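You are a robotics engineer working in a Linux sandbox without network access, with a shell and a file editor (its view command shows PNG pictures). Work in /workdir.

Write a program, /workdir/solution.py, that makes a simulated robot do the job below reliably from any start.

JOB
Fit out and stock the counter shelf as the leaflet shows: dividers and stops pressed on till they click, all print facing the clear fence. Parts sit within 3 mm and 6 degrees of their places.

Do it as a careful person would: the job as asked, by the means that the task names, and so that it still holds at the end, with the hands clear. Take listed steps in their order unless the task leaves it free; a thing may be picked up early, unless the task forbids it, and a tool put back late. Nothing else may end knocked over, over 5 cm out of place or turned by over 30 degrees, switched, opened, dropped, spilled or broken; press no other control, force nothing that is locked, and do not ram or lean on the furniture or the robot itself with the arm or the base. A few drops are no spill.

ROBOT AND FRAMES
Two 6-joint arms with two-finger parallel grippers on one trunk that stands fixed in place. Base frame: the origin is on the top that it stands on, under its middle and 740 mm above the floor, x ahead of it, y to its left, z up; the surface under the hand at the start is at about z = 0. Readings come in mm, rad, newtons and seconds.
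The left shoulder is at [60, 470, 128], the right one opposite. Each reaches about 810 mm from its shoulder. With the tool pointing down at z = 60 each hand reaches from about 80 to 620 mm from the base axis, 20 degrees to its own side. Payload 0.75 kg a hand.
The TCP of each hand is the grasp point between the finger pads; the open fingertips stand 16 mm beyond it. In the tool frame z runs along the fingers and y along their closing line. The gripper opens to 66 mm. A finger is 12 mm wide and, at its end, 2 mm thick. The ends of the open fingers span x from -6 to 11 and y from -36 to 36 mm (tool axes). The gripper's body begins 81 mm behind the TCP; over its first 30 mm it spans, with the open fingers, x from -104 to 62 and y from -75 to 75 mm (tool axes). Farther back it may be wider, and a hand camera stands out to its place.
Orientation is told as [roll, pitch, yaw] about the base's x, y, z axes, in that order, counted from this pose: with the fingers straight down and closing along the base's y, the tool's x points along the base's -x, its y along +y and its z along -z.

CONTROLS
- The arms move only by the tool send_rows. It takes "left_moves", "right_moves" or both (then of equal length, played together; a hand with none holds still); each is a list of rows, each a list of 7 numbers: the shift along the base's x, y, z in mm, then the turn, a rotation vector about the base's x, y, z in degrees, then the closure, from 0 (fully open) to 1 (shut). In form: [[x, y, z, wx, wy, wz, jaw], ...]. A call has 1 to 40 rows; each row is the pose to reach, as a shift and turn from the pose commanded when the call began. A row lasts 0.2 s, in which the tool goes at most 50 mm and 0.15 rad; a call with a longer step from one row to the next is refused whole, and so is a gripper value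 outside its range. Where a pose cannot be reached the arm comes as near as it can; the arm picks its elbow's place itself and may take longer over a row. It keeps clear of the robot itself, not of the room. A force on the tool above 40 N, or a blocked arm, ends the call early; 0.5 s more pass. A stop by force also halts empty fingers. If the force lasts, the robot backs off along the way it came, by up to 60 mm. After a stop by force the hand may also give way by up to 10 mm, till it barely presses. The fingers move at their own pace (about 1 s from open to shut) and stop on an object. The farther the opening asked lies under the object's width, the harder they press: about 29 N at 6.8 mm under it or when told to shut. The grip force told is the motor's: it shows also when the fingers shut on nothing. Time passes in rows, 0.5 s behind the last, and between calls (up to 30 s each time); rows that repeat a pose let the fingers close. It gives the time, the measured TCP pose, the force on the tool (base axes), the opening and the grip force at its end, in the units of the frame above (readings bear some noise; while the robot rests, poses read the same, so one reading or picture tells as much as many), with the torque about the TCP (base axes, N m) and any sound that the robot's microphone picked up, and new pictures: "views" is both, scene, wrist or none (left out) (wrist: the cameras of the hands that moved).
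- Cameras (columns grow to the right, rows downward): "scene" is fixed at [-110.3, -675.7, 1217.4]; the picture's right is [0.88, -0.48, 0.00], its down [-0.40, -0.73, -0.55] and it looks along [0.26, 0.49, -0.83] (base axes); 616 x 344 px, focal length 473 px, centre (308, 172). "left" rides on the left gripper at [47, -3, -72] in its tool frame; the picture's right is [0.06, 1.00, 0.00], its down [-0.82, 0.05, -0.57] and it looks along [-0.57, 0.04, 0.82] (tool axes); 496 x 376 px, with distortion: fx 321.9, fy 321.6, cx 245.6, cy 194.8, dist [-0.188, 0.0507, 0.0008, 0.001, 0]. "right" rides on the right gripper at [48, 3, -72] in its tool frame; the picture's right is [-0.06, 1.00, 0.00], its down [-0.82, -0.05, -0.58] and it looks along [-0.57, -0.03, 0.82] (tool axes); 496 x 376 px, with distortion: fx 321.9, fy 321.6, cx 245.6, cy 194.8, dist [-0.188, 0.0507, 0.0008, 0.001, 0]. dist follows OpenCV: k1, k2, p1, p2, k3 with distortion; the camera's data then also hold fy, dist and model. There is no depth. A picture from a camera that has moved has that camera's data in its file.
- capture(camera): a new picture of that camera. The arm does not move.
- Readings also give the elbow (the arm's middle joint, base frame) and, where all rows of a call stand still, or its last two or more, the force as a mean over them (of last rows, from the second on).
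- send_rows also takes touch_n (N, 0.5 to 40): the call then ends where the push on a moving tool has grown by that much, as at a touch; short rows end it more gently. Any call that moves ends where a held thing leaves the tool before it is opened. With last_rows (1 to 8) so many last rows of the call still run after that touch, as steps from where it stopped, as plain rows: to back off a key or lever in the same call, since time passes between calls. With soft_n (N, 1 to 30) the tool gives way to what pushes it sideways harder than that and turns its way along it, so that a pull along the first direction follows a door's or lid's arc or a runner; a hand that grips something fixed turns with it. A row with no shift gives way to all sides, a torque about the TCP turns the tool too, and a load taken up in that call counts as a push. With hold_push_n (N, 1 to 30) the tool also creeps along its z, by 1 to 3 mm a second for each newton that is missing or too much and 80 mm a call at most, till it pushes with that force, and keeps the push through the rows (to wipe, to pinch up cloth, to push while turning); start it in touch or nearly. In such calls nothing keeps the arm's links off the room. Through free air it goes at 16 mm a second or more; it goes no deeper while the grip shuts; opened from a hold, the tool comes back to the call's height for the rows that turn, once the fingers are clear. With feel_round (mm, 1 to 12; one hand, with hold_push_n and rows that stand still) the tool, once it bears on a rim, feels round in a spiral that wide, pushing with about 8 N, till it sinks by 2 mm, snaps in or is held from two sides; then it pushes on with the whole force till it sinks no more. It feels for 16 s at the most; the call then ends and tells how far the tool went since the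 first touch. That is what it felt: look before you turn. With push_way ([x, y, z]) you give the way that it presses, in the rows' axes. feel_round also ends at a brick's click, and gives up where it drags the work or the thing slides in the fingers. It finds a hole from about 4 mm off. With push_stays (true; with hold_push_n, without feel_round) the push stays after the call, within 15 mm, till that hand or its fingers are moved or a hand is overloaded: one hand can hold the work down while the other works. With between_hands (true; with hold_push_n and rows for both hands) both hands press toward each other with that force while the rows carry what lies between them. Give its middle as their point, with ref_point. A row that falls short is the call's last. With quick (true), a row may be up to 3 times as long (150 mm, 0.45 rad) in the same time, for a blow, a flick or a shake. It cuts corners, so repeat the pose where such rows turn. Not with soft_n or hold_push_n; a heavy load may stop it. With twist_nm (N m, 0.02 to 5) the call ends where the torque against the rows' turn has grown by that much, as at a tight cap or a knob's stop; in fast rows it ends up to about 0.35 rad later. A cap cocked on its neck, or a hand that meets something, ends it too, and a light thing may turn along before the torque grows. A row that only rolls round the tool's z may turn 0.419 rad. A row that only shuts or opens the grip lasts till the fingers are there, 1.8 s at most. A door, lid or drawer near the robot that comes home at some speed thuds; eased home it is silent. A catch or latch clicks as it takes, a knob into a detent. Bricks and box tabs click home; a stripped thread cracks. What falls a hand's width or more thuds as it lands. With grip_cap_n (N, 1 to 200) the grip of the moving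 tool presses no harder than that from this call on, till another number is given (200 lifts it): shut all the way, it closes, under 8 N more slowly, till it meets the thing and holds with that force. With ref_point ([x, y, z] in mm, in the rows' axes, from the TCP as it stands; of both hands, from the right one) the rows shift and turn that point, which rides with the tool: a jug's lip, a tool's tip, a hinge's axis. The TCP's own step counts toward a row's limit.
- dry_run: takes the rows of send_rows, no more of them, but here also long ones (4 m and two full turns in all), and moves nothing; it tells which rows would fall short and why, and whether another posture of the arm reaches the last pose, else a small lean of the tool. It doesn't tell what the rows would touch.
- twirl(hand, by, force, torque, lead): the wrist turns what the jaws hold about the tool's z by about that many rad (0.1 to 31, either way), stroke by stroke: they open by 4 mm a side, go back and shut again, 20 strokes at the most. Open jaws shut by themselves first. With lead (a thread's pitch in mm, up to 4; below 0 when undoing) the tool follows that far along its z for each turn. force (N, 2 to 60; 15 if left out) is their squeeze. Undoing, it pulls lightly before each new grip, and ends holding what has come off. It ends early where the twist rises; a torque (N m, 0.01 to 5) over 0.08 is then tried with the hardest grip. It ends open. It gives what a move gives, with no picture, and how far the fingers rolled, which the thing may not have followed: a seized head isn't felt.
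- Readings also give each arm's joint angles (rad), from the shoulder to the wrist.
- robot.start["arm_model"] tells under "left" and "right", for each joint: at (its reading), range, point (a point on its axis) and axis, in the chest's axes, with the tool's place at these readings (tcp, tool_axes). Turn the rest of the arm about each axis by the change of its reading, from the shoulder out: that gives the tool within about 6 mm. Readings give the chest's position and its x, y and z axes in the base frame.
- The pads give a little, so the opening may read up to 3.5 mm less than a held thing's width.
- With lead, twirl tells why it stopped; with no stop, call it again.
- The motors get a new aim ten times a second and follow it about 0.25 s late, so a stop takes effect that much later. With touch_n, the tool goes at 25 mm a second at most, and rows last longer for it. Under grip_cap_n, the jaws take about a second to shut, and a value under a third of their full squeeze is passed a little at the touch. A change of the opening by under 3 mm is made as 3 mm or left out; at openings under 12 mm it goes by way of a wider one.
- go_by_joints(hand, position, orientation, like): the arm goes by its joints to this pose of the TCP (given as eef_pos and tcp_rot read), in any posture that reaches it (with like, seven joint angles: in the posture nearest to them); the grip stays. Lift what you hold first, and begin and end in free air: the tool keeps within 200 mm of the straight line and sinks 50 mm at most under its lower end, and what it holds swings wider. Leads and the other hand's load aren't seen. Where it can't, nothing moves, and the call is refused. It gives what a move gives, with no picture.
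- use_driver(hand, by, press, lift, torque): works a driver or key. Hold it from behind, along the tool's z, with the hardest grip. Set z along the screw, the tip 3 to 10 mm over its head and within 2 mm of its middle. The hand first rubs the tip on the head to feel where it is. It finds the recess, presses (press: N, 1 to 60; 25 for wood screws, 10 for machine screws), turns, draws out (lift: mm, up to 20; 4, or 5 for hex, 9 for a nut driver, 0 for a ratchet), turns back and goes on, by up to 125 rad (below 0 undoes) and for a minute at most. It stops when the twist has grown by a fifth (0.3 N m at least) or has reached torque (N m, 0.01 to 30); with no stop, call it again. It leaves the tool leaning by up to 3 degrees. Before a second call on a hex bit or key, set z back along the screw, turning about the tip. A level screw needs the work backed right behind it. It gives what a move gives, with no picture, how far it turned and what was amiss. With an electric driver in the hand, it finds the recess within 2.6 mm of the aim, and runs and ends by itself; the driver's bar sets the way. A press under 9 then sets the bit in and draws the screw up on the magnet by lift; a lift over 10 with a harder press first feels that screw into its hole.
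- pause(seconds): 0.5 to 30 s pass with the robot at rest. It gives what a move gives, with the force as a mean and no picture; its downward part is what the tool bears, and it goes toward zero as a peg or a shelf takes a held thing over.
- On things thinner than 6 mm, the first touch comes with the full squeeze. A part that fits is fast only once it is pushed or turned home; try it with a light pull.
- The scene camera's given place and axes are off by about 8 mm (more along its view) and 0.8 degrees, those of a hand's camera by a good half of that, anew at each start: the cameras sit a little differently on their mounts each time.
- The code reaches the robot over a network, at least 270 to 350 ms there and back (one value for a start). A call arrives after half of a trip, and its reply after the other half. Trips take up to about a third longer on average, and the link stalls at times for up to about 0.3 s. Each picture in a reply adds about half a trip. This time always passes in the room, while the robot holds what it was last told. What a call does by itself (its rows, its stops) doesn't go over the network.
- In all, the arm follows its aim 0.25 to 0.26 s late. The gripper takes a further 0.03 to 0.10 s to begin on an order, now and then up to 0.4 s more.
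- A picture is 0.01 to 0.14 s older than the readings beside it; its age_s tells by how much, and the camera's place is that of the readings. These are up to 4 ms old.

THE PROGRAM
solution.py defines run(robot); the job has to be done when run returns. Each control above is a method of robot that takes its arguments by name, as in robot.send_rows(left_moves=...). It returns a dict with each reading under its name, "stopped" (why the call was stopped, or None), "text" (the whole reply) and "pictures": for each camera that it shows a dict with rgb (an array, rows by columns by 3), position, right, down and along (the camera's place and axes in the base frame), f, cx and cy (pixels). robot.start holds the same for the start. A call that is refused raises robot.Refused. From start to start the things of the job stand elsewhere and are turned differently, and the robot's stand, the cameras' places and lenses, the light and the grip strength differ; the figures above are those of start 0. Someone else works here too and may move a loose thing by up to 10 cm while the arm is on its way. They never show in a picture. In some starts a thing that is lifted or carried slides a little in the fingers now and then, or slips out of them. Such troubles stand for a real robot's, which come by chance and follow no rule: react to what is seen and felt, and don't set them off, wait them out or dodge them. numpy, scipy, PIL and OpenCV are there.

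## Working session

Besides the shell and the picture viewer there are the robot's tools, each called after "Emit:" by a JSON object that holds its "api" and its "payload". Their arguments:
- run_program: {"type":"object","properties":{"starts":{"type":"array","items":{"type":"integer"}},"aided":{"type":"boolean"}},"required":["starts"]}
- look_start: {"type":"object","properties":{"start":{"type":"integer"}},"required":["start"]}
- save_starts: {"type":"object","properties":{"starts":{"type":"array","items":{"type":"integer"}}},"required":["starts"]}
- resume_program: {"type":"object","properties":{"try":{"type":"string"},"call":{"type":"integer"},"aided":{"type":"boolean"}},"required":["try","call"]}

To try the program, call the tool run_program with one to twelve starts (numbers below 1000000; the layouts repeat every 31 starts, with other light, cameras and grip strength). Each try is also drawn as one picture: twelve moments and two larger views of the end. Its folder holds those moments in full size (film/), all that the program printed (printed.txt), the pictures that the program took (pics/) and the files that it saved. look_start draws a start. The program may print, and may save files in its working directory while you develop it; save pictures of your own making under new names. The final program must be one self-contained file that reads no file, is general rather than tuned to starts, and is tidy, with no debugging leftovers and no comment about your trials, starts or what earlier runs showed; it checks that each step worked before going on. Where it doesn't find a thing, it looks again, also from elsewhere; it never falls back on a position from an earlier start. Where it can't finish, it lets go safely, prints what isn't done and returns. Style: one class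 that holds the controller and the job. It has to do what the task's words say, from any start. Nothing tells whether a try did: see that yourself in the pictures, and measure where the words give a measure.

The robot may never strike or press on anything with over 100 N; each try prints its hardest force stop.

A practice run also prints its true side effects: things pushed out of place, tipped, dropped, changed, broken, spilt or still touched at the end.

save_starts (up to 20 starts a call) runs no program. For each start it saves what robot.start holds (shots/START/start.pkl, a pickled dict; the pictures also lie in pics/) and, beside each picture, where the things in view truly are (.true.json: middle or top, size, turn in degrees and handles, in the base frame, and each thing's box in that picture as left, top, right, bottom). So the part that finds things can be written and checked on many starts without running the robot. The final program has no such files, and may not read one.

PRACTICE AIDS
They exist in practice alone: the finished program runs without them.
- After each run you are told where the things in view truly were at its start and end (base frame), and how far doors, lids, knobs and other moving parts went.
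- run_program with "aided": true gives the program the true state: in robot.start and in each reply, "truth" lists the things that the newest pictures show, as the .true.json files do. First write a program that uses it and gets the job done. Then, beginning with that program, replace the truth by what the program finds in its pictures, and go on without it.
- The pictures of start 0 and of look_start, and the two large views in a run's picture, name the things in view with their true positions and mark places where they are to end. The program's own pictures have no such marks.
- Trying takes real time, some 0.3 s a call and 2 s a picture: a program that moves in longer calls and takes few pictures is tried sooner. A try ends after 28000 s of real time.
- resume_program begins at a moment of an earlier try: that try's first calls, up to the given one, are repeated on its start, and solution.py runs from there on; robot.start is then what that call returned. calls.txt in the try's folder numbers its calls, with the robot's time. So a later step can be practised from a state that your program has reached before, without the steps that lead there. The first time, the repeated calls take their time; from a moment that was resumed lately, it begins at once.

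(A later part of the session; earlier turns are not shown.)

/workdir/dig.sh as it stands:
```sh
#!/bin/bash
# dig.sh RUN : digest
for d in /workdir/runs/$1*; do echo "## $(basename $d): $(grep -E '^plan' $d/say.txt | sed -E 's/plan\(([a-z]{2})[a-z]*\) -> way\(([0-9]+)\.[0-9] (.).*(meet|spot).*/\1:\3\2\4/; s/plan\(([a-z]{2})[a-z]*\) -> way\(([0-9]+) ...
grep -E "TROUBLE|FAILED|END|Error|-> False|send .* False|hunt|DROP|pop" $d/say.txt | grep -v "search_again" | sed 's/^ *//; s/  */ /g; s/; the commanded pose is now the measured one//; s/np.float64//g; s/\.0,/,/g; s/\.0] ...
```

```bash
cd /workdir && ./dig.sh 048 14 140
```

```text
## 048_start103: st:l8H st:l8H st:l8H di:r0 di:l8S di:r0 di:l0 di:l0 fe:r10 gr:r0 re:r0 re:l0 bl:r0 he:r1 
sits_right(red [ 89 -32 18] ) -> False [ 0.3 -2.4 -0. ] true [ 89.8 -34.4 56. ] yaw 0 tilt 0
TROUBLE the red does not sit right
enter(right [ 0 67 18] 0) -> False
enter(right [ 0 67 18] 1) -> False
enter(right [ 0 67 18] -1) -> False
END {} 770 172 1469.3 471 MB
## 048_start105: st:l4S st:l10H st:l8H st:l21S st:l9H di:l0 di:l8S di:r0 di:l0 di:l0 fe:r14H gr:r0 re:r0 bl:l7 he:r49H he:l12H 
END {} 776 176 1528.2 474 MB
## 048_start107: st:l8H st:l8H st:l9H di:l13S di:r3 di:l0 di:l0 di:l0 fe:r14H gr:r0 re:r0 bl:r12S bl:r0 he:r15H he:r13H 
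enter(right [89 1 18] 0) -> False
refit stop v77r 0.38/215 [-0.1 0.1 -2.4] [ 1.1 -1.5 0.7] FAILED
push_home(left [ 0 -64 18] ) -> False
refit header v161l 0.35/44 [ 1.5 -0.2 -0.1] [-0. 0.2 -0.5] FAILED
TROUBLE the held header is not seen
enter(left [ 0 67 18] 0) -> False
END {} 857 181 1589.7 476 MB
## 048_start109: st:l8H st:l8H st:l9H di:l0 di:l20H di:l0 di:l0 fe:r14H bl:r0 gr:r2 re:r0 he:r0 
enter(left [44 0 18] 0) -> False
refit green v113r 0.33/204 [ -5.9 -10.7 -0.6] [-0.8 -0.1 -2.1] FAILED
TROUBLE the green is not where it was
register(view114 shelf) -> False 0.00/0
register(view116 shelf) -> False 0.00/0
hunt hunt114.pkl green [ 394.5 -336.5 0. ] 45s [([382, -254, 35], 0, (0.65), 467), ([382, -254, 35], 0, (0.65), 467), ([382, -254, 35], 0, (
sits_right(blue [ 10 -32 18] ) -> False [-1.1 -2.9 -1.4] true [ 9.8 -33.1 63. ] yaw 0 tilt 0
enter(right [ 0 67 18] 0) -> False
END {} 796 172 1572.7 474 MB
## 048_start110: st:l8H st:l8H st:l8H di:l8S di:r0 di:l8S di:r0 di:l0 di:l0 fe:r14H gr:r0 re:r0 bl:l12S bl:r0 he:r0 
refit divider v92l 0.38/242 [-1.2 1. -1.4] [ 4.4 5.1 -0.1] FAILED
sits_right(blue [ 10 -32 18] ) -> False [-1.1 -2.3 -1.5] true [ 9.1 -34.2 63. ] yaw -1 tilt 0
enter(right [ 0 67 18] 0) -> False
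END {} 749 168 1443.2 473 MB
## 048_start111: st:l8H st:l8H st:l8H di:l20H di:l0 di:l0 di:l0 fe:r10 gr:r0 bl:r0 re:r0 he:r0 
send right False None None [-0.6 -0.1 2. ] OOR #430
push_home(right [ 0 -64 18] ) -> False
sits_right(blue [ 10 -32 18] ) -> False [ 1.1 -2.4 -1.8] true [ 11. -33. 63.] yaw 0 tilt 0
enter(right [ 0 67 18] 0) -> False
END {} 761 162 1389.0 470 MB
## 048_start112: st:l8H st:l8H st:l8H di:l2 di:l3 di:l0 di:l0 fe:r10 gr:r0 bl:r0 re:r0 he:r15H 
sits_right(blue [ 10 -32 18] ) -> False [-1.3 -2.5 -1.5] true [ 9.4 -32.7 63. ] yaw 0 tilt 0
END {} 673 159 1333.1 475 MB
## 048_start113: st:r8S st:l8H st:l8H st:l8H di:l8S di:r0 di:l0 di:l3 di:l18 fe:r10 gr:r0 bl:r0 re:r0 he:r0 
push_home(right [ 0 -64 18] ) -> False
refit red v132r 0.31/149 [ 5.3 -12.9 0.7] [-0.1 0. 0.5] alt[0.31, 0.26]FAILED
TROUBLE the red is not where it was
register(view133 shelf) -> False 0.00/0
hunt hunt133.pkl red [ 316.6 -280.7 0. ] 46s [([379, -333, 38], 0, (0.72), 385), ([379, -333, 38], 0, (0.72), 386), ([379, -333, 38], 0, (0.
enter(right [ 0 67 18] 0) -> False
enter(right [ 0 67 18] 1) -> False
push_home(right [ 0 67 18] ) -> False
enter(right [ 0 68 18] 1) -> False
enter(right [ 0 65 18] -1) -> False
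END {} 803 182 1567.0 475 MB
## 048_start114: st:l8H st:l8H st:l8H di:l20H di:l0 di:l0 di:l0 fe:r14H gr:r4 bl:r0 re:r0 re:l0 re:l0 he:r0 
enter(right [-79 1 18] 0) -> False
push_home(left [44 0 18] ) -> False
refit divider v100l 0.37/292 [ 1.4 -3. -7.4] [ 0.5 0.6 -0. ] FAILED
sits_right(red [ 89 -33 18] ) -> False [ 1.3 2. -0.2] true [ 89.8 -31.6 56. ] yaw -1 tilt 0
TROUBLE the red does not sit right
sits_right(red [ 89 -33 18] ) -> False [-0.4 -2.9 -0.6] true [ 88.2 -35.3 56. ] yaw 0 tilt 0
TROUBLE the red does not sit right
sits_right(blue [ 10 -32 18] ) -> False [-1.1 -2.8 -1.2] true [ 10.1 -32.5 63. ] yaw 0 tilt 0
END {} 882 183 1588.7 473 MB
## 048_start115: st:l8H st:l9H st:l10H di:l8S di:r0 di:l8S di:l8S di:r0 di:l0 di:l0 fe:r41H fe:l12H fe:l12H fe:l12H gr:r12S gr:l4 bl:r0 re:r5 he:r0 
refit stop v69r 0.37/84 [-0.2 1. 1.3] [ 1. -0.5 0.1] FAILED
send left False None None [-1.4 2.7 -0.8] OOR #300
TROUBLE the left hand has not got through
TROUBLE the fingers missed the fence
sits_right(blue [ 10 -32 18] ) -> False [-0.1 -2.5 -1.7] true [ 10.8 -33.5 63. ] yaw 1 tilt 0
enter(right [ 0 67 18] 0) -> False
sits_right(green [-79 -32 18] ) -> False [ 2.2 2. -0.5] true [-77.5 -31.1 52. ] yaw 0 tilt 0
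END {} 857 181 1605.9 472 MB
## 048_start116: st:l9H st:l8H st:l8H di:l0 di:l0 di:l0 di:l0 fe:l10 fe:r11 fe:r11 
refit red v47r 0.17/189 [ -7.6 -12.6 -1.5] [ 0.2 -0.1 -0.9] alt[0.17, 0.12]FAILED
refit red v68r 0.22/189 [-3.9 3.3 -0.7] [ 0.1 0. -3.8] alt[0.22, 0.21]FAILED
send left False stopped in row 6 (left hand): the held thing left the tool None [-1.1 0.7 -1.7] #501
TROUBLE the fence was not lifted
register(view117 shelf) -> False 0.20/4
hunt hunt116.pkl fence [ 382.5 -148.2 0. ] 51s [] TRUE [([387, -142, 34], 4)]
TROUBLE a fence was not found
register(view121 shelf) -> False 0.00/0
hunt hunt120.pkl fence [ 429.4 -103.9 0. ] 41s [([446, -124, 16], 0, (0.43), 330), ([446, -136, 16], 0, (0.42), 310), ([447, -226, 16], 0, (
TROUBLE a fence was not found
register(view173 shelf) -> False 0.00/0
hunt hunt172.pkl fence [ 344.7 -179.7 0. ] 47s [] TRUE [([387, -142, 34], 4)]
TROUBLE a fence was not found
hunt hunt176.pkl fence [ 378.6 -131. 0. ] 41s [([384, -142, 45], 7, (0.52), 623), ([384, -94, 45], 7, (0.48), 597), ([384, -127, 46], 2, (0.
## 048_start98: st:l8H st:l8H st:l10H di:r0 di:r0 di:l8S di:r0 di:l3 fe:r10 fe:r0 fe:r16H fe:r3 fe:l3 fe:r2 fe:r3 fe:r3 
refit stop v59r 0.34/100 [ 0.2 -0.1 -1.2] [-0.6 0.2 -0.3] FAILED
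push_home(right [ 0 -64 18] ) -> False
enter(right [ 0 -66 18] 1) -> False
enter(right [ 0 -62 18] -1) -> False
enter(right [ 0 -64 18] 0) -> False
TROUBLE the fence does not go home
refit fence v115r 0.25/40 [ 0.3 -0.1 0.1] [-0.3 -0.2 0.7] FAILED
refit fence v115r 0.27/40 [2.7 1.6 2.2] [-1.6 1.3 1. ] FAILED
refit fence v115r 0.35/59 [ 9.9 8.9 -8.5] [ 0.6 -0.4 0.4] FAILED
enter(right [ 0 -64 18] 0) -> False
enter(right [ 0 -64 18] 1) -> False
push_home(right [ 0 -64 18] ) -> False
enter(right [ 0 -66 18] 1) -> False
refit fence v128r 0.36/348 [ 2.1 0.9 -3.1] [-0.9 0.5 0.2] FAILED
```

```bash
cd /workdir && n=$(grep -n "== fence" runs/048_start98/say.txt | head -1 | cut -d: -f1); sed -n "$n,\$p" runs/048_start98/say.txt | cut -c1-210 | head -150; ls runs/048_start98 | grep -v '^v[0-9]' | tr '\n' ' '
```

```text
== fence #414
plan(fence) -> way(10.7 rightg(x85 c5.3) > rightg(x85 c5.3))
pick_up(right fence g(x85 c5.3)) #414 t848 r613
  refit holder v93r 0.68/139 [0.9 0.1 3.5] [-0.4  1.1  0.1] 
  refit holder v94r 0.71/136 [0.7 0.2 0.3] [ 0.   0.7 -0. ] 
insert(right [  0 -64  18]) #424 t876 r623
  refit shelf v95r 0.76/319 [ 2.3 -0.8  0. ] [0.2 0.3 0.3] 
  refit fence v95r 0.78/52 [-0.1  0.4  1. ] [-0.3  0.5 -0.2] 
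  measure None [ -2.  -64.4 103. ] [   3.2   -0.8 -180. ] true [ -3.4 -64.3 104. ] yaw -180 tilt 3
  register(view96 shelf) -> True 0.73/1134
  refit fence v96l 0.75/177 [1.5 0.3 2. ] [-1.3 -0.2  0.4] 
  panel [ -2.8 -63.8 103.8] tilt 2.9 true [ -2. -64. 103.] yaw -180 tilt 3
  glide 1 [ 0.9  1.8 19.2] yaw -0.10 F [ 4.   5.  -1.6]
  refit shelf v98r 0.67/184 [-0.1  0.8  0.5] [-0.3 -0.3 -0.2] 
  register(view97 shelf) -> True 0.71/820
  refit fence v98r 0.81/200 [ 1.   0.7 -0.9] [-0.4 -0.1 -0.2] 
  measure view97 [  0.2 -61.4  53.5] [ -0.3  -0.5 179.7] true [  2.8 -62.6  53. ] yaw -180 tilt 1
    glide 1 [ 0.2 -0.5 13.5] yaw -0.15 F [ 0.1 -0.4  0.3]
    settle 0 [ 0.2 -0.5 13.5] yaw -0.15 F [ 0.1 -0.4  0.3]
    glide 1 [-0.3 -0.4  9.5] yaw 0.08 F [ 2.8  2.  10.3]
    press (7, 0) [-0.4 -0.2  9.3] yaw 0.12 F [-0.5 -1.  10.2]
    press (7, 2) [-0.6  0.4  9.1] yaw 0.35 F [-0.5 -0.3  9.9]
    press (7, 3.5) [0.1 2.5 2. ] yaw 0.68 F [ 0.5 -0.6  0. ]
  enter(right [  0 -64  18] 0) -> True
    glide 1 [0.3 0.5 2. ] yaw -0.10 F [1.5 1.2 9.4]
    refit shelf v100r 0.78/99 [ 0.4 -0.5  0.2] [0.1 0.3 0.3] 
    register(view99 shelf) -> True 0.60/838
    refit fence v100r 0.79/139 [-1.6 -1.9  3.8] [-1.7  1.6  0.4] 
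    measure view99 [  2.5 -63.6  40.4] [ -3.6  -1.9 179.9] true [  3. -64.  40.] yaw -180 tilt 3
  push_home(right [  0 -64  18] ) -> False
  glide 1 [-0.5  0.  15.9] yaw -0.19 F [ 2.8  4.5 -0.7]
  refit shelf v102r 0.70/145 [-0.2 -0.  -0.7] [-0.1 -0.3 -0. ] 
  register(view101 shelf) -> True 0.72/1091
  refit fence v102r 0.63/300 [ 5.   4.4 -2.1] [ 0.7  0.2 -0.3] 
  measure view101 [ -7.4 -64.7  50.5] [ -0.7   3.  178.9] true [ -0.4 -65.2  51. ] yaw -180 tilt 3
    glide 1 [ 2.8  0.2 19.1] yaw -0.28 F [ 2.2  4.6 -0.7]
    settle 7 [ 3.9 -0.1 19.1] yaw -0.10 F [-1.5 -2.2 -1.8]
    glide 1 [ 2.2 -0.4 11.8] yaw 0.27 F [ 0.8 -0.3  5.7]
    press (7, 0) [ 2.1  0.  11.3] yaw 0.41 F [-0.5 -0.5  4.7]
    press (7, 2) [ 2.   1.5 10.9] yaw 0.64 F [2.5 3.3 9.8]
    press (7, 3.5) [2.3 2.1 7.1] yaw 0.59 F [-0.9 -0.4  1.3]
    glide 1 [-1.2  0.9  5.7] yaw -0.05 F [-3.5 -5.6 -0.6]
    glide 1 [-3.3  0.   2.8] yaw -0.51 F [3.1 5.8 0.1]
  enter(right [  0 -64  18] 1) -> True
    glide 1 [-2.5  0.1 -0.6] yaw -0.49 F [4.1 4.4 2.3]
    refit shelf v104r 0.74/100 [-0.6  0.6 -0. ] [ 0.2  0.6 -0.9] 
    register(view103 shelf) -> True 0.63/1281
    refit fence v104r 0.65/212 [4.1 3.1 5.5] [-2.4  2.2 -0.1] 
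    measure view103 [ -6.8 -62.6  39.3] [   2.9    2.7 -179.3] true [  5.2 -64.3  40. ] yaw -180 tilt 2
  push_home(right [  0 -64  18] ) -> False
  glide 1 [-0.5 -0.9 16.7] yaw 0.09 F [ 3.4  4.6 -1. ]
  refit shelf v106r 0.67/194 [ 0.4 -0.5  0.1] [ 0.1 -0.2  0.6] 
  register(view105 shelf) -> True 0.68/879
  refit fence v106r 0.59/290 [-1.7  2.1  2.5] [-0.6  1.2 -1.6] 
  measure view105 [ -1.6 -68.6  54.4] [ -2.2   0.8 177.6] true [ 11.2 -66.2  53. ] yaw -180 tilt 3
    glide 1 [-3.9 -0.6 18.9] yaw 0.05 F [2.  4.1 0.7]
    settle 1 [-3.6 -0.2 18.6] yaw 0.07 F [2.2 4.1 1.3]
    glide 1 [-3.4  0.   7.8] yaw 0.15 F [0.7 1.4 3.2]
    press (7, 0) [-3.4 -0.1  7.6] yaw 0.15 F [-0.6 -0.4 11.5]
    press (7, 2) [-3.9  0.3  7.5] yaw 0.29 F [-2.  -1.7 10.1]
    glide 1 [-0.5  1.   7.2] yaw -0.25 F [2.2 4.1 5.1]
    glide 1 [2.  0.2 1.9] yaw -0.39 F [-1.2 -3.5  8.8]
  enter(right [  0 -64  18] -1) -> True
    glide 1 [1.7 0.4 2.3] yaw -0.05 F [-4.2 -8.  16.1]
    refit shelf v108r 0.68/138 [-0.1 -0.2  0.1] [-0.1  0.2 -0.1] 
    register(view107 shelf) -> True 0.61/878
    refit fence v108r 0.60/216 [-1.4  2.   4.7] [-2.1  2.5 -1.6] 
    measure view107 [  1.4 -66.3  42. ] [ -5.3  -0.8 178.3] true [ 14.4 -63.6  40. ] yaw -180 tilt 3
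  push_home(right [  0 -64  18] ) -> False
  glide 1 [ 3.7 -0.2  9.8] yaw -0.37 F [ 1.7  4.3 -1.3]
  refit shelf v110r 0.65/172 [-0.1  0.5 -0. ] [-0.1 -0.1 -0.1] 
  register(view109 shelf) -> True 0.65/1075
  refit fence v110r 0.67/221 [2.4 3.2 0.4] [-0.9  0.  -1.1] 
  measure view109 [ -0.1 -64.9  45.7] [ -2.5  -2.9 178.9] true [ 17.2 -63.1  44. ] yaw -179 tilt 3
    glide 1 [ 2.7 -2.6 19.2] yaw 0.10 F [ 2.2  3.7 -1.3]
    settle 4 [ 4.1 -1.5 17.8] yaw 0.14 F [-1.   0.6 -1.6]
    glide 1 [ 1.7 -2.4 12.6] yaw 0.17 F [-0.9 -2.4 10.2]
    press (7, 0) [ 1.6 -2.4 12.6] yaw 0.17 F [-1.8 -0.7  9. ]
    press (7, 2) [ 1.5 -1.6 12.7] yaw 0.31 F [-2.4  0.3  9.1]
    press (7, 3.5) [ 1.5 -0.6 12.5] yaw 0.47 F [-2.5 -0.5  9.1]
  enter(right [  0 -66  18] 1) -> False
  glide 1 [-2.3 -1.2 16.6] yaw -0.15 F [0.5 3.8 1.2]
  refit shelf v112r 0.56/165 [-0.3 -0.1  0.7] [0.1 0.2 0.1] 
  register(view111 shelf) -> True 0.68/874
  refit fence v112r 0.62/285 [0.1 0.9 0.4] [0.8 0.3 0. ] 
  measure view111 [ -3.7 -65.8  51.4] [  0.9   2.1 179.7] true [ 14.7 -61.4  49. ] yaw -178 tilt 4
    glide 1 [-3.9  0.6 18.9] yaw 0.03 F [ 0.6  5.9 -0.2]
    settle 5 [-3.7  1.5 17.9] yaw 0.03 F [1.4 6.6 0.6]
    glide 1 [-3.7  1.6  9.9] yaw -0.05 F [-0.6  3.7  2.5]
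    press (7, 0) [-2.9  1.6  8.1] yaw -0.01 F [-0.6  1.2  4.8]
    press (7, 2) [-2.9  2.2  8. ] yaw 0.23 F [-1.6  0.8  8.3]
    press (7, 3.5) [-3.   2.5  8. ] yaw 0.23 F [-2.1  1.2 10.3]
  enter(right [  0 -62  18] -1) -> False
  glide 1 [ 2.4  0.6 15. ] yaw 0.07 F [-3.3 -2.8 -0.5]
  refit shelf v114r 0.60/193 [ 0.3 -0.1 -1. ] [ 0.1 -0.4  0.1] 
  register(view113 shelf) -> True 0.74/1049
  refit fence v114r 0.65/273 [2.4 1.1 3.3] [-1.8  2.5  0.1] 
  measure view113 [ -0.2 -63.4  54.7] [   5.2   -0.1 -179.8] true [ 21.7 -60.3  53. ] yaw -178 tilt 3
    glide 1 [-2.  -0.7 15.2] yaw 0.13 F [1.8 5.1 0.4]
    settle 2 [ 0.  -0.3 14.2] yaw -0.04 F [1.9 4.6 0.9]
    glide 1 [ 0.2 -0.2 11. ] yaw 0.10 F [-0.8  0.7 13.1]
    press (7, 0) [ 0.1 -0.2 10.8] yaw 0.09 F [-0.1  2.8 11.4]
    press (7, 2) [ 0.   0.2 10.6] yaw 0.22 F [-0.8  2.2 11.3]
    press (7, 3.5) [-0.2  0.6 10.5] yaw 0.42 F [-1.6  1.   9.3]
  enter(right [  0 -64  18] 0) -> False
  glide 1 [ 3.   1.5 12.6] yaw 0.01 F [-1.5  1.3 -3. ]
  TROUBLE the fence does not go home
recover() #521 t1060 r786
== fence #523
plan(fence) -> way(0.0 rightg(x65 c0.0) > rightg(x65 c0.0))
insert(right [  0 -64  18]) #523 t1063 r802
  refit shelf v115r 0.66/308 [-0.7 -0.6 -0.6] [-0.3  0.4 -0.2] 
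  refit fence v115r 0.25/40 [ 0.3 -0.1  0.1] [-0.3 -0.2  0.7] FAILED
  refit fence v115r 0.27/40 [2.7 1.6 2.2] [-1.6  1.3  1. ] FAILED
  refit fence v115r 0.35/59 [ 9.9  8.9 -8.5] [ 0.6 -0.4  0.4] FAILED
  measure None [  0.7 -59.   98.4] [  -0.2    0.5 -179.1] true [ 21.8 -51.7  98. ] yaw -174 tilt 2
  register(view116 shelf) -> True 0.74/1158
  refit fence v116l 0.67/183 [-1.6 -2.2  1.6] [-2.3  1.5  0.6] 
  panel [  2.2 -58.  102. ] tilt 2.3 true [ 21.  -51.1  99. ] yaw -174 tilt 2
  glide 1 [ 0.7 -2.1 19.7] yaw -0.33 F [0.2 0.8 1.7]
  refit shelf v118r 0.60/172 [0.9 0.5 1.2] [ 0.3 -0.3  0.2] 
  register(view117 shelf) -> True 0.69/739
  refit fence v118r 0.63/216 [ 1.9 -0.5 12.2] [-6.1  6.9  1.4] 
  measure view117 [  0.8 -64.5  65. ] [  14.8    2.5 -178.3] true [ 21.7 -60.3  66. ] yaw -176 tilt 9
    glide 1 [-0.3  0.2 14.1] yaw -0.10 F [2.  3.5 1.4]
    settle 0 [-0.3  0.2 14.1] yaw -0.10 F [2.  3.5 1.4]
    glide 1 [-0.7  0.4 10.5] yaw 0.00 F [-0.6 -1.5 13.3]
    press (7, 0) [-0.9  0.3 10.4] yaw 0.01 F [-0.5  0.2 10. ]
    press (7, 2) [-1.1  0.8 10.1] yaw 0.39 F [-1.2 -0.6 11.4]
    press (7, 3.5) [-0.   2.   9.8] yaw 0.60 F [-0.9 -0.7 11.9]
  enter(right [  0 -64  18] 0) -> False
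  glide 1 [ 2.   1.  14.4] yaw 0.33 F [-0.3  2.7 -2.1]
  refit shelf v120r 0.72/145 [-0.5 -0.5 -0.8] [ 0.  -0.3  0.2] 
  register(view119 shelf) -> True 0.75/992
  refit fence v120r 0.62/302 [7.2 4.3 0.8] [-0.4  1.5  0.7] 
  measure view119 [ -7.4 -62.4  51.5] [   2.7   -1.4 -179. ] true [ 22.5 -60.9  51. ] yaw -178 tilt 4
    glide 1 [-0.3  1.5 19.2] yaw 0.11 F [ 1.6  3.3 -1.5]
    settle 2 [ 4.3  0.5 18.9] yaw 0.13 F [1.6 2.9 0.2]
    glide 1 [ 3.1 -0.9 12.2] yaw 0.12 F [-0.8 -4.3 14.2]
    press (7, 0) [ 2.9 -0.9 12.2] yaw 0.12 F [-1.5 -1.  10.5]
    press (7, 2) [ 3.3 -0.1 12.4] yaw 0.09 F [-0.7 -1.2  9.5]
    press (7, 3.5) [ 3.4  0.1 12.4] yaw 0.08 F [-0.2 -0.9 10.4]
  enter(right [  0 -64  18] 1) -> False
  glide 1 [ 1.3 -1.3 15.7] yaw 0.42 F [2.1 3.9 0.2]
  refit shelf v122r 0.69/181 [ 0.6 -0.   0.6] [-0.2  0.1  0.4] 
  register(view121 shelf) -> True 0.69/826
  refit fence v122r 0.48/321 [1.1 4.1 1. ] [-0.5  1.6 -1.9] 
  measure view121 [ -2.7 -68.4  51.2] [ -2.3   1.5 178.1] true [ 31.9 -61.5  48. ] yaw -177 tilt 3
    glide 1 [-3.4 -3.1 20.9] yaw -0.73 F [0.8 3.9 1.5]
    settle 2 [-4.  -0.3 18.2] yaw 0.04 F [-0.6  5.2 -0.6]
calls.txt film film.png hunt144.pkl hunt153.pkl hunt157.pkl hunt207.pkl hunt222.pkl log.pkl m100.pkl m102.pkl m104.pkl m106.pkl m108.pkl m110.pkl m112.pkl m114.pkl m115.pkl m118.pkl m120.pkl m122.pkl m124.pkl m126.pkl m128.pkl m130.pkl m135.pkl m138.pkl m140.pkl m142.pkl m51.pkl m53.pkl m59.pkl m61.pkl m67.pkl m69.pkl m72.pkl m74.pkl m77.pkl m79.pkl m85.pkl m87.pkl m90.pkl m92.pkl m95.pkl m98.pkl pics printed.txt say.txt solution.py state159.pkl state211.pkl state253.pkl state301.pkl state332.pkl state350.pkl state379.pkl state414.pkl state523.pkl state614.pkl state673.pkl state689.pkl state707.pkl state717.pkl state813.pkl state823.pkl state835.pkl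 state850.pkl state868.pkl state99.pkl views.pkl 
```

```bash
cd /workdir && cat src/b_shapes.py; cat dev/log.py
```

```text
# ---------------------------------------------------------------- shapes
# A shape holds its boxes and samples of its edges. Each sample is a row: point, tangent, the
# normals of its two faces, the way to its brighter side (zero if unknown) and a weight.

UP = np.array([0, 0, 1.0])
NOWHERE = np.zeros(3)


def edge(a, b, normals, spacing, bright=NOWHERE, weight=1.0):
    a, b = np.array(a, float), np.array(b, float)
    count = max(1, round(norm(b - a) / spacing))
    return [np.r_[a + (b - a) * (k + .5) / count, (b - a) / norm(b - a), normals[0], normals[1], bright, weight]
            for k in range(count)]


def rectangle(x, y, a, b, z):
    return [(x - a, y - b, z), (x + a, y - b, z), (x + a, y + b, z), (x - a, y + b, z)]


def loft(rings, spacing, weights=1.0, lit=None):
    """Edges of the convex solid through rings of corners; lit is its 'cap' or 'band' if that is bright."""
    rings = np.array(rings, float)
    count, corners = rings.shape[:2]
    weights = np.broadcast_to(weights, count)

    def normal(*face):
        v = np.cross(face, np.roll(face, -1, 0)).sum(0)
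        return v / norm(v) * np.sign(v @ (np.mean(face, 0) - rings.mean((0, 1))))

    faces = [[normal(*rings[0])] * corners]
    faces += [[normal(a[k - 1], a[k], b[k], b[k - 1]) for k in range(corners)] for a, b in zip(rings, rings[1:])]
    faces += [[normal(*rings[-1])] * corners]
    rows = []
    for r, k in itertools.product(range(count), range(corners)):
        below, above, bright = faces[r][k], faces[r + 1][k], NOWHERE
        if lit == 'cap' and r == count - 1:
            bright = -below * (1, 1, 0)
        if lit == 'band' and max(below[2], above[2]) > .7:
            bright = -below if r == 0 else -above
        rows += edge(rings[r, k - 1], rings[r, k], (below, above), spacing, bright, weights[r])
        if r < count - 1:
            beside = faces[r + 1][(k + 1) % corners]
            if above @ beside < .5 and norm(rings[r + 1, k] - rings[r, k]) > 2.7:
                rows += edge(rings[r, k], rings[r + 1, k], (above, beside), spacing, NOWHERE, weights[r])
    return rows


def block(x, y, a, b, z0, z1, spacing, weights=1.0):
    rows = loft([rectangle(x, y, a, b, z0), rectangle(x, y, a, b, z1)], spacing, weights)
    return rows, [((x - a, y - b, z0), (x + a, y + b, z1))]


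def strip(a, b, top):
    """A long, low panel. Its short ends alone tell where it is along its length, so they are sampled closely."""
    rows, boxes = block(0, 0, a, b, 0, top, 4)
    return [row for row in rows if abs(row[5]) < .9] + [row for row in block(0, 0, a, b, 0, top, 1.5)[0] if abs(row[5]) > .9], boxes


def slot(y, a, b, z0, z1, inner_a, inner_b, spacing):
    rows, boxes = block(0, y, a, b, z0, z1, spacing, (.5, 1))
    rim = np.array(rectangle(0, y, inner_a, inner_b, z1))
    for k in range(4):
        rows += edge(rim[k - 1], rim[k], (UP, UP), spacing, np.cross(rim[k] - rim[k - 1], UP))
    return rows, boxes


def peg(x, y, a, b, spacing):
    rings = [rectangle(x, y, a, b, DECK), rectangle(x, y, a, b, PEG_TOP - 2.4),
             rectangle(x, y, a - .9, b - .9, PEG_TOP)]
    return loft(rings, spacing, (.4, .6, 1), 'cap'), [((x - a, y - b, DECK), (x + a, y + b, PEG_TOP - 2.4))]


def blade(a, z0, z1, radius, spacing, lit=None):
    """An upright plate, 3 mm thick, with rounded upper corners."""
    arc = [(a - radius * (1 - np.cos(t)), z1 - radius * (1 - np.sin(t))) for t in np.linspace(0, np.pi / 2, 5)]
    outline = [(-a, z0), (a, z0)] + arc + [(-x, z) for x, z in arc[::-1]]
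    rows = loft([[(x, y, z) for x, z in outline] for y in (-1.5, 1.5)], spacing, 1.0, lit)
    return rows, [((-a, -1.5, z0), (a, 1.5, z1 - radius)), ((-a + .6 * radius, -1.5, z0), (a - .6 * radius, 1.5, z1))]


def shape_from(rows, solids):
    corners = np.vstack([apply(box, [(-1, -1, -1), (1, 1, 1)]) for box in solids] or [rows[:, :3]])
    return Record(rows=rows, points=rows[:, :3], tangents=rows[:, 3:6], normals=(rows[:, 6:9], rows[:, 9:12]),
                  bright=rows[:, 12:15], weights=rows[:, 15], solids=np.array(solids),
                  low=corners.min(0), high=corners.max(0), middle=(corners.min(0) + corners.max(0)) / 2)


def make_shape(*pieces):
    return shape_from(np.array([row for piece in pieces for row in piece[0]]),
                      [solid(np.eye(4), *box) for piece in pieces for box in piece[1]])


def joined(shape, part, T):
    """The shape with a part added at this pose."""
    vectors = part.rows[:, 3:15].reshape(-1, 4, 3) @ T[:3, :3].T
    rows = np.c_[apply(T, part.points), vectors.reshape(-1, 12), part.weights / 2]
    return shape_from(np.vstack([shape.rows, rows]), [*shape.solids, *T @ part.solids])


def finger_edges(opening):
    rows, back = [], (-UP, -UP)
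    for side in (1, -1):
        far, near = np.array([[-1.9, side * (opening / 2 + .55), TIP[2]], [8.26, side * (opening / 2 + 1.5), TIP[2]]])
        outer, inner = np.array([5, side * 10.95, -25]), np.array([-12.55, side * 3.45, -35])
        rows += edge(near + .08 * outer, near + outer, back, 1.5, (1, 0, 0))
        rows += edge(far + .06 * inner, far + inner, back, 1.5, (0, -side, 0))
        rows += edge(far + (1.5, 0, 0), far + (9.5, 0, 0), back, 1.3, (0, -side, 0))
    return make_shape((rows, []))


# The shelf's frame: x along it, y from the fence back to the header, z up from the table.
DECK, PEG_TOP = 18.0, 26.0
RAILS = (-133.0, -24.3, 44.3, 133.0)
STUDS, STUD_Y = (-78.6, 10.0, 88.7), .8
FENCE_Y, HEADER_Y, PACK_Y = -64.1, 66.4, -32.5
# The holder's frame: x along it, y from its fence to its header, z up from the table.
HOLDER_FLOOR, HOLDER_SLOTS = 8.0, 24.0
PACK_SIZES = {'green': (90, 45, 68), 'blue': (50, 45, 90), 'red': (70, 45, 75)}
PRINTED, CLICKING, PANELS = (*PACK_SIZES, 'header'), ('stop', 'divider'), ('fence', 'header')

SHAPES = {
    'shelf': make_shape(block(0, 0, 148.2, 78.2, 3, DECK, 5, (.3, 1)),
                        slot(FENCE_Y, 139.7, 6.4, DECK, 28, 136, 2.95, 5),
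                        slot(HEADER_Y, 94.4, 6.4, DECK, 38, 90.9, 2.8, 5),
                        *[peg(x, 0, 2.85, 45, 4) for x in RAILS],
                        *[peg(x, STUD_Y, 11.8, 4.15, 3) for x in STUDS]),
    'holder': make_shape(block(0, 0, 144.8, 37.3, 0, HOLDER_FLOOR, 5, (.4, 1)),
                         block(0, -HOLDER_SLOTS, 140.5, 7, HOLDER_FLOOR, 24.4, 5),
                         block(0, HOLDER_SLOTS, 95.5, 7, HOLDER_FLOOR, 24.4, 5)),
    'stop': make_shape(block(0, 0, 16, 8.2, 0, 11, 2), blade(16, 11, 42, 8, 2)),
    'divider': make_shape(block(0, 0, 48.9, 7, 0, 10.8, 3, .7), blade(54, 10.8, 55, 12.2, 3, 'band')),
    'fence': make_shape(strip(135, 1.9, 34)),
    'header': make_shape(block(0, 0, 90, 2, 0, 135, 4)),
    **{kind: make_shape(block(0, 0, a / 2, b / 2, 0, c, 3, (.5, 1))) for kind, (a, b, c) in PACK_SIZES.items()},
}


def solids_of(kind, T):
    return list(T @ SHAPES[kind].solids)


def lying(kind, axis='x', degrees=90):
    """The pose, over the origin, in which a part lies once it has tipped that far; a foot props its blade up."""
    _, foot, top = SHAPES[kind].high
    slant = np.degrees(np.arctan((foot - 1.5) / (top - 11))) * (kind in CLICKING)
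    T = about(axis, degrees + slant) @ shift(*-SHAPES[kind].middle)
    return shift(z=-lowest(solids_of(kind, T))) @ T


# The poses that look different in which a thing can rest on the table; it stands in the first.
RESTS = {'shelf': [np.eye(4)], 'holder': [np.eye(4)],
         **{kind: [np.eye(4), lying(kind)] for kind in (*CLICKING, *PANELS)},
         **{kind: [np.eye(4), lying(kind), lying(kind, 'y')] for kind in PACK_SIZES}}
import pickle, time
np.set_printoptions(precision=1,suppress=True,linewidth=200)
class Rec:
    """records all calls and replies"""
    def __init__(s,robot):
        s.r=robot; s.start=robot.start; s.Refused=robot.Refused; s.calls=[('start',{},robot.start)]; s.truth={}; s.npic=0
    def __getattr__(s,name):
        f=getattr(s.r,name)
        def g(**kw):
            r=f(**kw); s.calls.append((name,kw,r)); s.npic+=len(r.get('pictures') or {}); return r
        return g
    def save(s): pickle.dump(s.calls,open('log.pkl','wb'))
def true_things(r):
    t=r.get('truth') or []
    return t if isinstance(t,list) else t['things']
LOGF=[None]
def say(*a):
    if LOGF[0] is None: LOGF[0]=open('say.txt','w')
    print(*a,file=LOGF[0],flush=True)
def save_state(j,name='state.pkl'):
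    for v in j.views: v.slopes=v.tints=None
    pickle.dump({k:v for k,v in vars(j).items() if k not in('robot','reply')},open(name,'wb'))
def load_state(path,robot):
    j=ShelfFitter.__new__(ShelfFitter); vars(j).update(pickle.load(open(path,'rb'))); j.robot=robot; j.read(robot.start); return j
KIND={'counter shelf':'shelf','front fence':'fence','header board':'header','dish bar pack':'green','freshener pack':'blue','rose soap pack':'red','lane divider':'divider','back stop':'stop','panel holder':'holder'}
def true_pose(t):
    k=KIND.get(t['name']); c=t['centre']
    if k=='stop': return shift(*c)@about('z',t['yaw'])@about('x',t['tilt'])@shift(z=-21)
    return shift(c[0],c[1],t['foot_top_z'][0])@about('z',t['yaw']+(90 if k=='divider' else 0))
def layout(C):
    out=[]
    for n,k,r in C:
        for t in true_things(r):
            if not any(o['name']==t['name'] and norm(np.array(o['centre'])-t['centre'])<5 for o in out): out.append(t)
    return out
def shot(view,name): cv2.imwrite(name+'.png',view.rgb[...,::-1])
```

```bash
cd /workdir && cat mont.py; python3 mont.py /tmp/m.png 3 1.0 0 runs/048_start98/v{97,98,99,100,101,102}.jpg 2>&1 | tail -2; cat dev/main.py
```

```text
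import sys,cv2,numpy as np,glob
def mont(files,dst,cols=3,s=1,rot=False,crop=None):
    ims=[]
    for f in files:
        im=cv2.imread(f) if isinstance(f,str) else f
        if crop: im=im[crop[1]:crop[3],crop[0]:crop[2]]
        if rot: im=np.ascontiguousarray(im[::-1,::-1])
        im=cv2.resize(im,None,fx=s,fy=s,interpolation=cv2.INTER_CUBIC if s>=1 else cv2.INTER_AREA)
        if isinstance(f,str): cv2.putText(im,'/'.join(f.split('/')[-3::2])[:-4],(2,12),0,.45,(0,255,255),1)
        ims.append(im)
    H=max(i.shape[0] for i in ims);W=max(i.shape[1] for i in ims)
    rows=(len(ims)+cols-1)//cols
    o=np.zeros((rows*H,cols*W,3),np.uint8)
    for k,im in enumerate(ims): o[k//cols*H:k//cols*H+im.shape[0],k%cols*W:k%cols*W+im.shape[1]]=im
    cv2.imwrite(dst,o)
if __name__=='__main__':
    a=sys.argv
    mont(a[5:],a[1],int(a[2]),float(a[3]),a[4]=='r')
import traceback, os, functools
def fmt(a):
    if isinstance(a,Record):
        if hasattr(a,'arm'): return a.name
        if hasattr(a,'kind'): return a.kind
        if hasattr(a,'rgb'): return f'view{getattr(a,"n","")}'
        if hasattr(a,'tips'): return f'g(x{a.tips[0]:.0f} c{a.cost:.1f})'
        if hasattr(a,'first'): return f'way({a.cost:.1f} '+' > '.join(h.hand.name+fmt(h.grasp) for h in (a.first,a.last) if h)+(' meet' if a.last and a.last.hand is not a.first.hand else '')+(' spot'+fmt(a.spot) if a.spot is not None else '')+')'
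        return '?'
    if isinstance(a,np.ndarray): return str(a[:3,3].round().astype(int)) if a.shape==(4,4) else ''
    if callable(a) or isinstance(a,(list,tuple)): return ''
    return str(a)
def instrument(j,rec,stop_at=None):
    depth=[0]; t0=time.time()
    def truth_of(th):
        T=true_things(rec.calls[-1][2]); S=[t for t in T if t['name']=='counter shelf']; P=[t for t in T if KIND.get(t['name'])==th.kind]
        if not S or not P: return ''
        c=apply(j.pose_of(th),SHAPES[th.kind].middle); t=min(P,key=lambda t:norm(c-t['centre']))
        return f'true {apply(inverse(true_pose(S[0])),t["centre"])} yaw {(t["yaw"]-S[0]["yaw"]+180)%360-180:.0f} tilt {t.get("tilt")}'
    def wrap(name,before=True):
        f=getattr(j,name)
        def g(*a,**k):
            if before: say('  '*depth[0]+f'{name}('+' '.join(map(fmt,a))+f') #{len(rec.calls)-1+rec.base} t{j.reply["t"]:.0f} r{time.time()-t0:.0f}')
            depth[0]+=1
            try: r=f(*a,**k)
            except RuntimeError as e:
                if not hasattr(e,'told'): e.told=1; say('  '*depth[0]+'TROUBLE',e)
                raise
            finally: depth[0]-=1
            x=''
            if name=='register': x=f' {last[0].score:.2f}/{last[0].count}'
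            if name=='sits_right': x=f' {(inverse(j.shelf.pose)@j.pose_of(a[0])-a[1])[:3,3]} '+truth_of(a[0])
            if not before or (r is not None): say('  '*depth[0]+f'{name}('+('' if before else ' '.join(map(fmt,a)))+') -> '+fmt(r)+x)
            return r
        setattr(j,name,g)
    for n in ('survey','pick_up','hand_over','set_down','slide_shelf','insert','recover','search_again','read_print','review','put_down'): wrap(n)
    for n in ('plan','enter','push_home','sits_right','register'): wrap(n,False)
    cap=j.capture
    def capture(hand):
        v=cap(hand); v.n=rec.npic; v.truth=true_things(rec.calls[-1][2]); return v
    j.capture=capture
    last=[None]; bf=best_fit
    allf=[]
    def best_fit_(*a,**k): last[0]=bf(*a,**k); allf.append(last[0]); return last[0]
    globals()['best_fit']=best_fit_
    rf=j.refit
    def refit(views,thing,spread,tries=8):
        view=views[0]; T=j.pose_of(thing); shape=j.shape_of(thing); bl=j.solids(thing); del allf[:]; r=rf(views,thing,spread,tries); f=max(allf,key=lambda f:f.score); alt=' alt'+str([round(float(x.score),2) for x in allf]) if allf[1:] else ''; d=difference(f.pose@shift(*shape.middle),T@shift(*shape.middle))
        if VERBOSE or not r: say('  '*depth[0]+f'refit {thing.kind} v{view.n}{view.hand.name[0]} {f.score:.2f}/{f.count}',d[:3],np.degrees(d[3:]),alt+('' if r else 'FAILED'))
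        im=view.__dict__.setdefault('im',view.rgb[...,::-1].copy())
        for p in project(view,apply(f.pose,shape.points[visible_samples(view,shape,f.pose,bl)]))[0]: cv2.circle(im,tuple(np.round(p).astype(int).tolist()),0,(0,255,255) if r else (0,0,255),-1)
        cv2.imwrite(f'v{view.n}.jpg',im,[1,92]); return r
    j.refit=refit
    snd=j.send
    def send(hand,aims,**o):
        r=snd(hand,aims,**o); x=j.reply
        if not r or x.get('heard'): say('  '*depth[0]+'send',hand.name,r,x['stopped'],x.get('heard'),hand.force,'OOR' if 'out of reach' in x['text'] else '',f'#{len(rec.calls)-1+rec.base}')
        return r
    j.send=send
    ms=j.measure
    def measure(hand,w):
        dump(j,f'm{rec.npic+1}.pkl',rec) if KEEP else 0
        ms(hand,w); th=hand.held; rel=inverse(j.shelf.pose)@j.pose_of(th); s=''
        s=truth_of(th)
        W=w; w=W[-1] if W else None
        for w in W:
            im=w.rgb[...,::-1].copy()
            for it in (th,j.shelf):
                sh=j.shape_of(it); Tt=j.pose_of(it)
                for p in project(w,apply(Tt,sh.points[visible_samples(w,sh,Tt,j.solids(it))]))[0]: cv2.circle(im,tuple(np.round(p).astype(int).tolist()),0,(0,255,255),-1)
            cv2.imwrite(f'v{w.n}.jpg',im,[1,92])
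        say('  '*depth[0]+'measure',fmt(w) if w else None,apply(rel,SHAPES[th.kind].middle),np.degrees(turn_vector(rel)),s)
    j.measure=measure
    lp=j.look_at_panel
    def look_at_panel(hand):
        lp(hand); th=hand.held
        if th.kind in PANELS: rel=inverse(j.shelf.pose)@j.pose_of(th); say('  '*depth[0]+'panel',apply(rel,SHAPES[th.kind].middle),f'tilt {np.degrees(np.arccos(rel[2,2])):.1f}',truth_of(th))
    j.look_at_panel=look_at_panel
    for n in ('glide','press','settle'):
        def mk(n):
            f=getattr(j,n)
            def g(hand,*a,**k):
                n0=len(rec.calls); r=f(hand,*a,**k)
                if hand.held and VERBOSE:
                    rel=inverse(j.shelf.pose)@j.pose_of(hand.held); seat=min(PLACES[hand.held.kind],key=lambda s:abs(s[0,3]-rel[0,3])); d=rel[:3,3]-seat[:3,3]
                    if norm(d)<32: say('  '*depth[0]+n,a[1:] if n=='press' else len(rec.calls)-n0,d,f'yaw {(heading(rel)-heading(seat)+90)%180-90:.2f} F',hand.force)
                return r
            setattr(j,n,g)
        mk(n)
    hn=hunt
    def hunt_(kind,shape,views,spot,known,solids):
        t1=time.time(); name=f'hunt{views[0].n}.pkl'
        pickle.dump((kind,shape,[Record(**{**vars(v),'slopes':None,'tints':None,'im':None,'hand':Record(table=v.hand.table)}) for v in views],spot,known,solids),open(name,'wb'))
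        fits=hn(kind,shape,views,spot,known,solids)
        say('  '*depth[0]+'hunt',name,kind,spot,f'{time.time()-t1:.0f}s',[(apply(f.pose,SHAPES[kind].middle).round().tolist(),int(np.degrees(np.arccos(min(1,f.pose[2,2])))),round(f.score,2),f.count) for f in fits[:3]],'TRUE',[(t['centre'],t['tilt']) for t in views[-1].truth if KIND.get(t['name'])==kind and norm((t['centre']-spot)[:2])<220])
        return fits
    globals()['hunt']=hunt_
    adv=j.advance
    def advance(kind):
        n=len(rec.calls)-1+rec.base; say(f'== {kind} #{n}'); dump(j,f'state{n}.pkl',rec); return adv(kind)
    j.advance=advance
VERBOSE=True; KEEP=True
def dump(j,name,rec):
    if not os.path.exists('views.pkl'):
        for v in j.views: v.slopes=v.tints=None
        pickle.dump([{**vars(v),'hand':v.hand.name} for v in j.views],open('views.pkl','wb'))
    pickle.dump(({k:v for k,v in vars(j).items() if k not in('robot','reply','views') and not callable(v)},rec.npic),open(name,'wb'))
def restore(d,n,robot):
    j=ShelfFitter.__new__(ShelfFitter); st,npic=pickle.load(open(f'{d}/state{n}.pkl','rb')); vars(j).update({'permitted':{},'attempt':None,'setbacks':[],'unslid':[],'popped':False,**st}); j.robot=robot
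    for t in j.things: vars(t).setdefault('trail',[]); vars(t).setdefault('searches',0)
    j.views=[Record(**{**v,'hand':j.hands[v['hand']=='right']}) for v in pickle.load(open(f'{d}/views.pkl','rb'))]
    if robot is not None: robot.base=n; robot.npic=npic; j.read(robot.start)
    return j
def run(robot):
    rec=Rec(robot); rec.base=0
    try:
        if RESUME: j=restore('/workdir/runs/'+RESUME[0],RESUME[1],rec); j.survey=lambda:None
        else: j=ShelfFitter(rec)
        instrument(j,rec)
        if ONLY: STEPS[:]=[s for s in STEPS if s[0] in ONLY]
        j.work()
        say('END',{k:len(j.free_seats(k)) for k in PLACES if j.free_seats(k)},len(rec.calls),rec.npic,j.reply['t'],__import__('resource').getrusage(0).ru_maxrss//1024,'MB')
    except Exception: say(traceback.format_exc()); print("CRASH")
    finally: rec.save()
```

```bash
cd /workdir && python3 mont.py /tmp/m.png 3 1.0 0 runs/048_start98/v{97,98,99,100,101,102}.jpg; ls -la /tmp/m.png
```

```text
-rw-r--r-- 1 agent agent 1363350 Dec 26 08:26 /tmp/m.png
```

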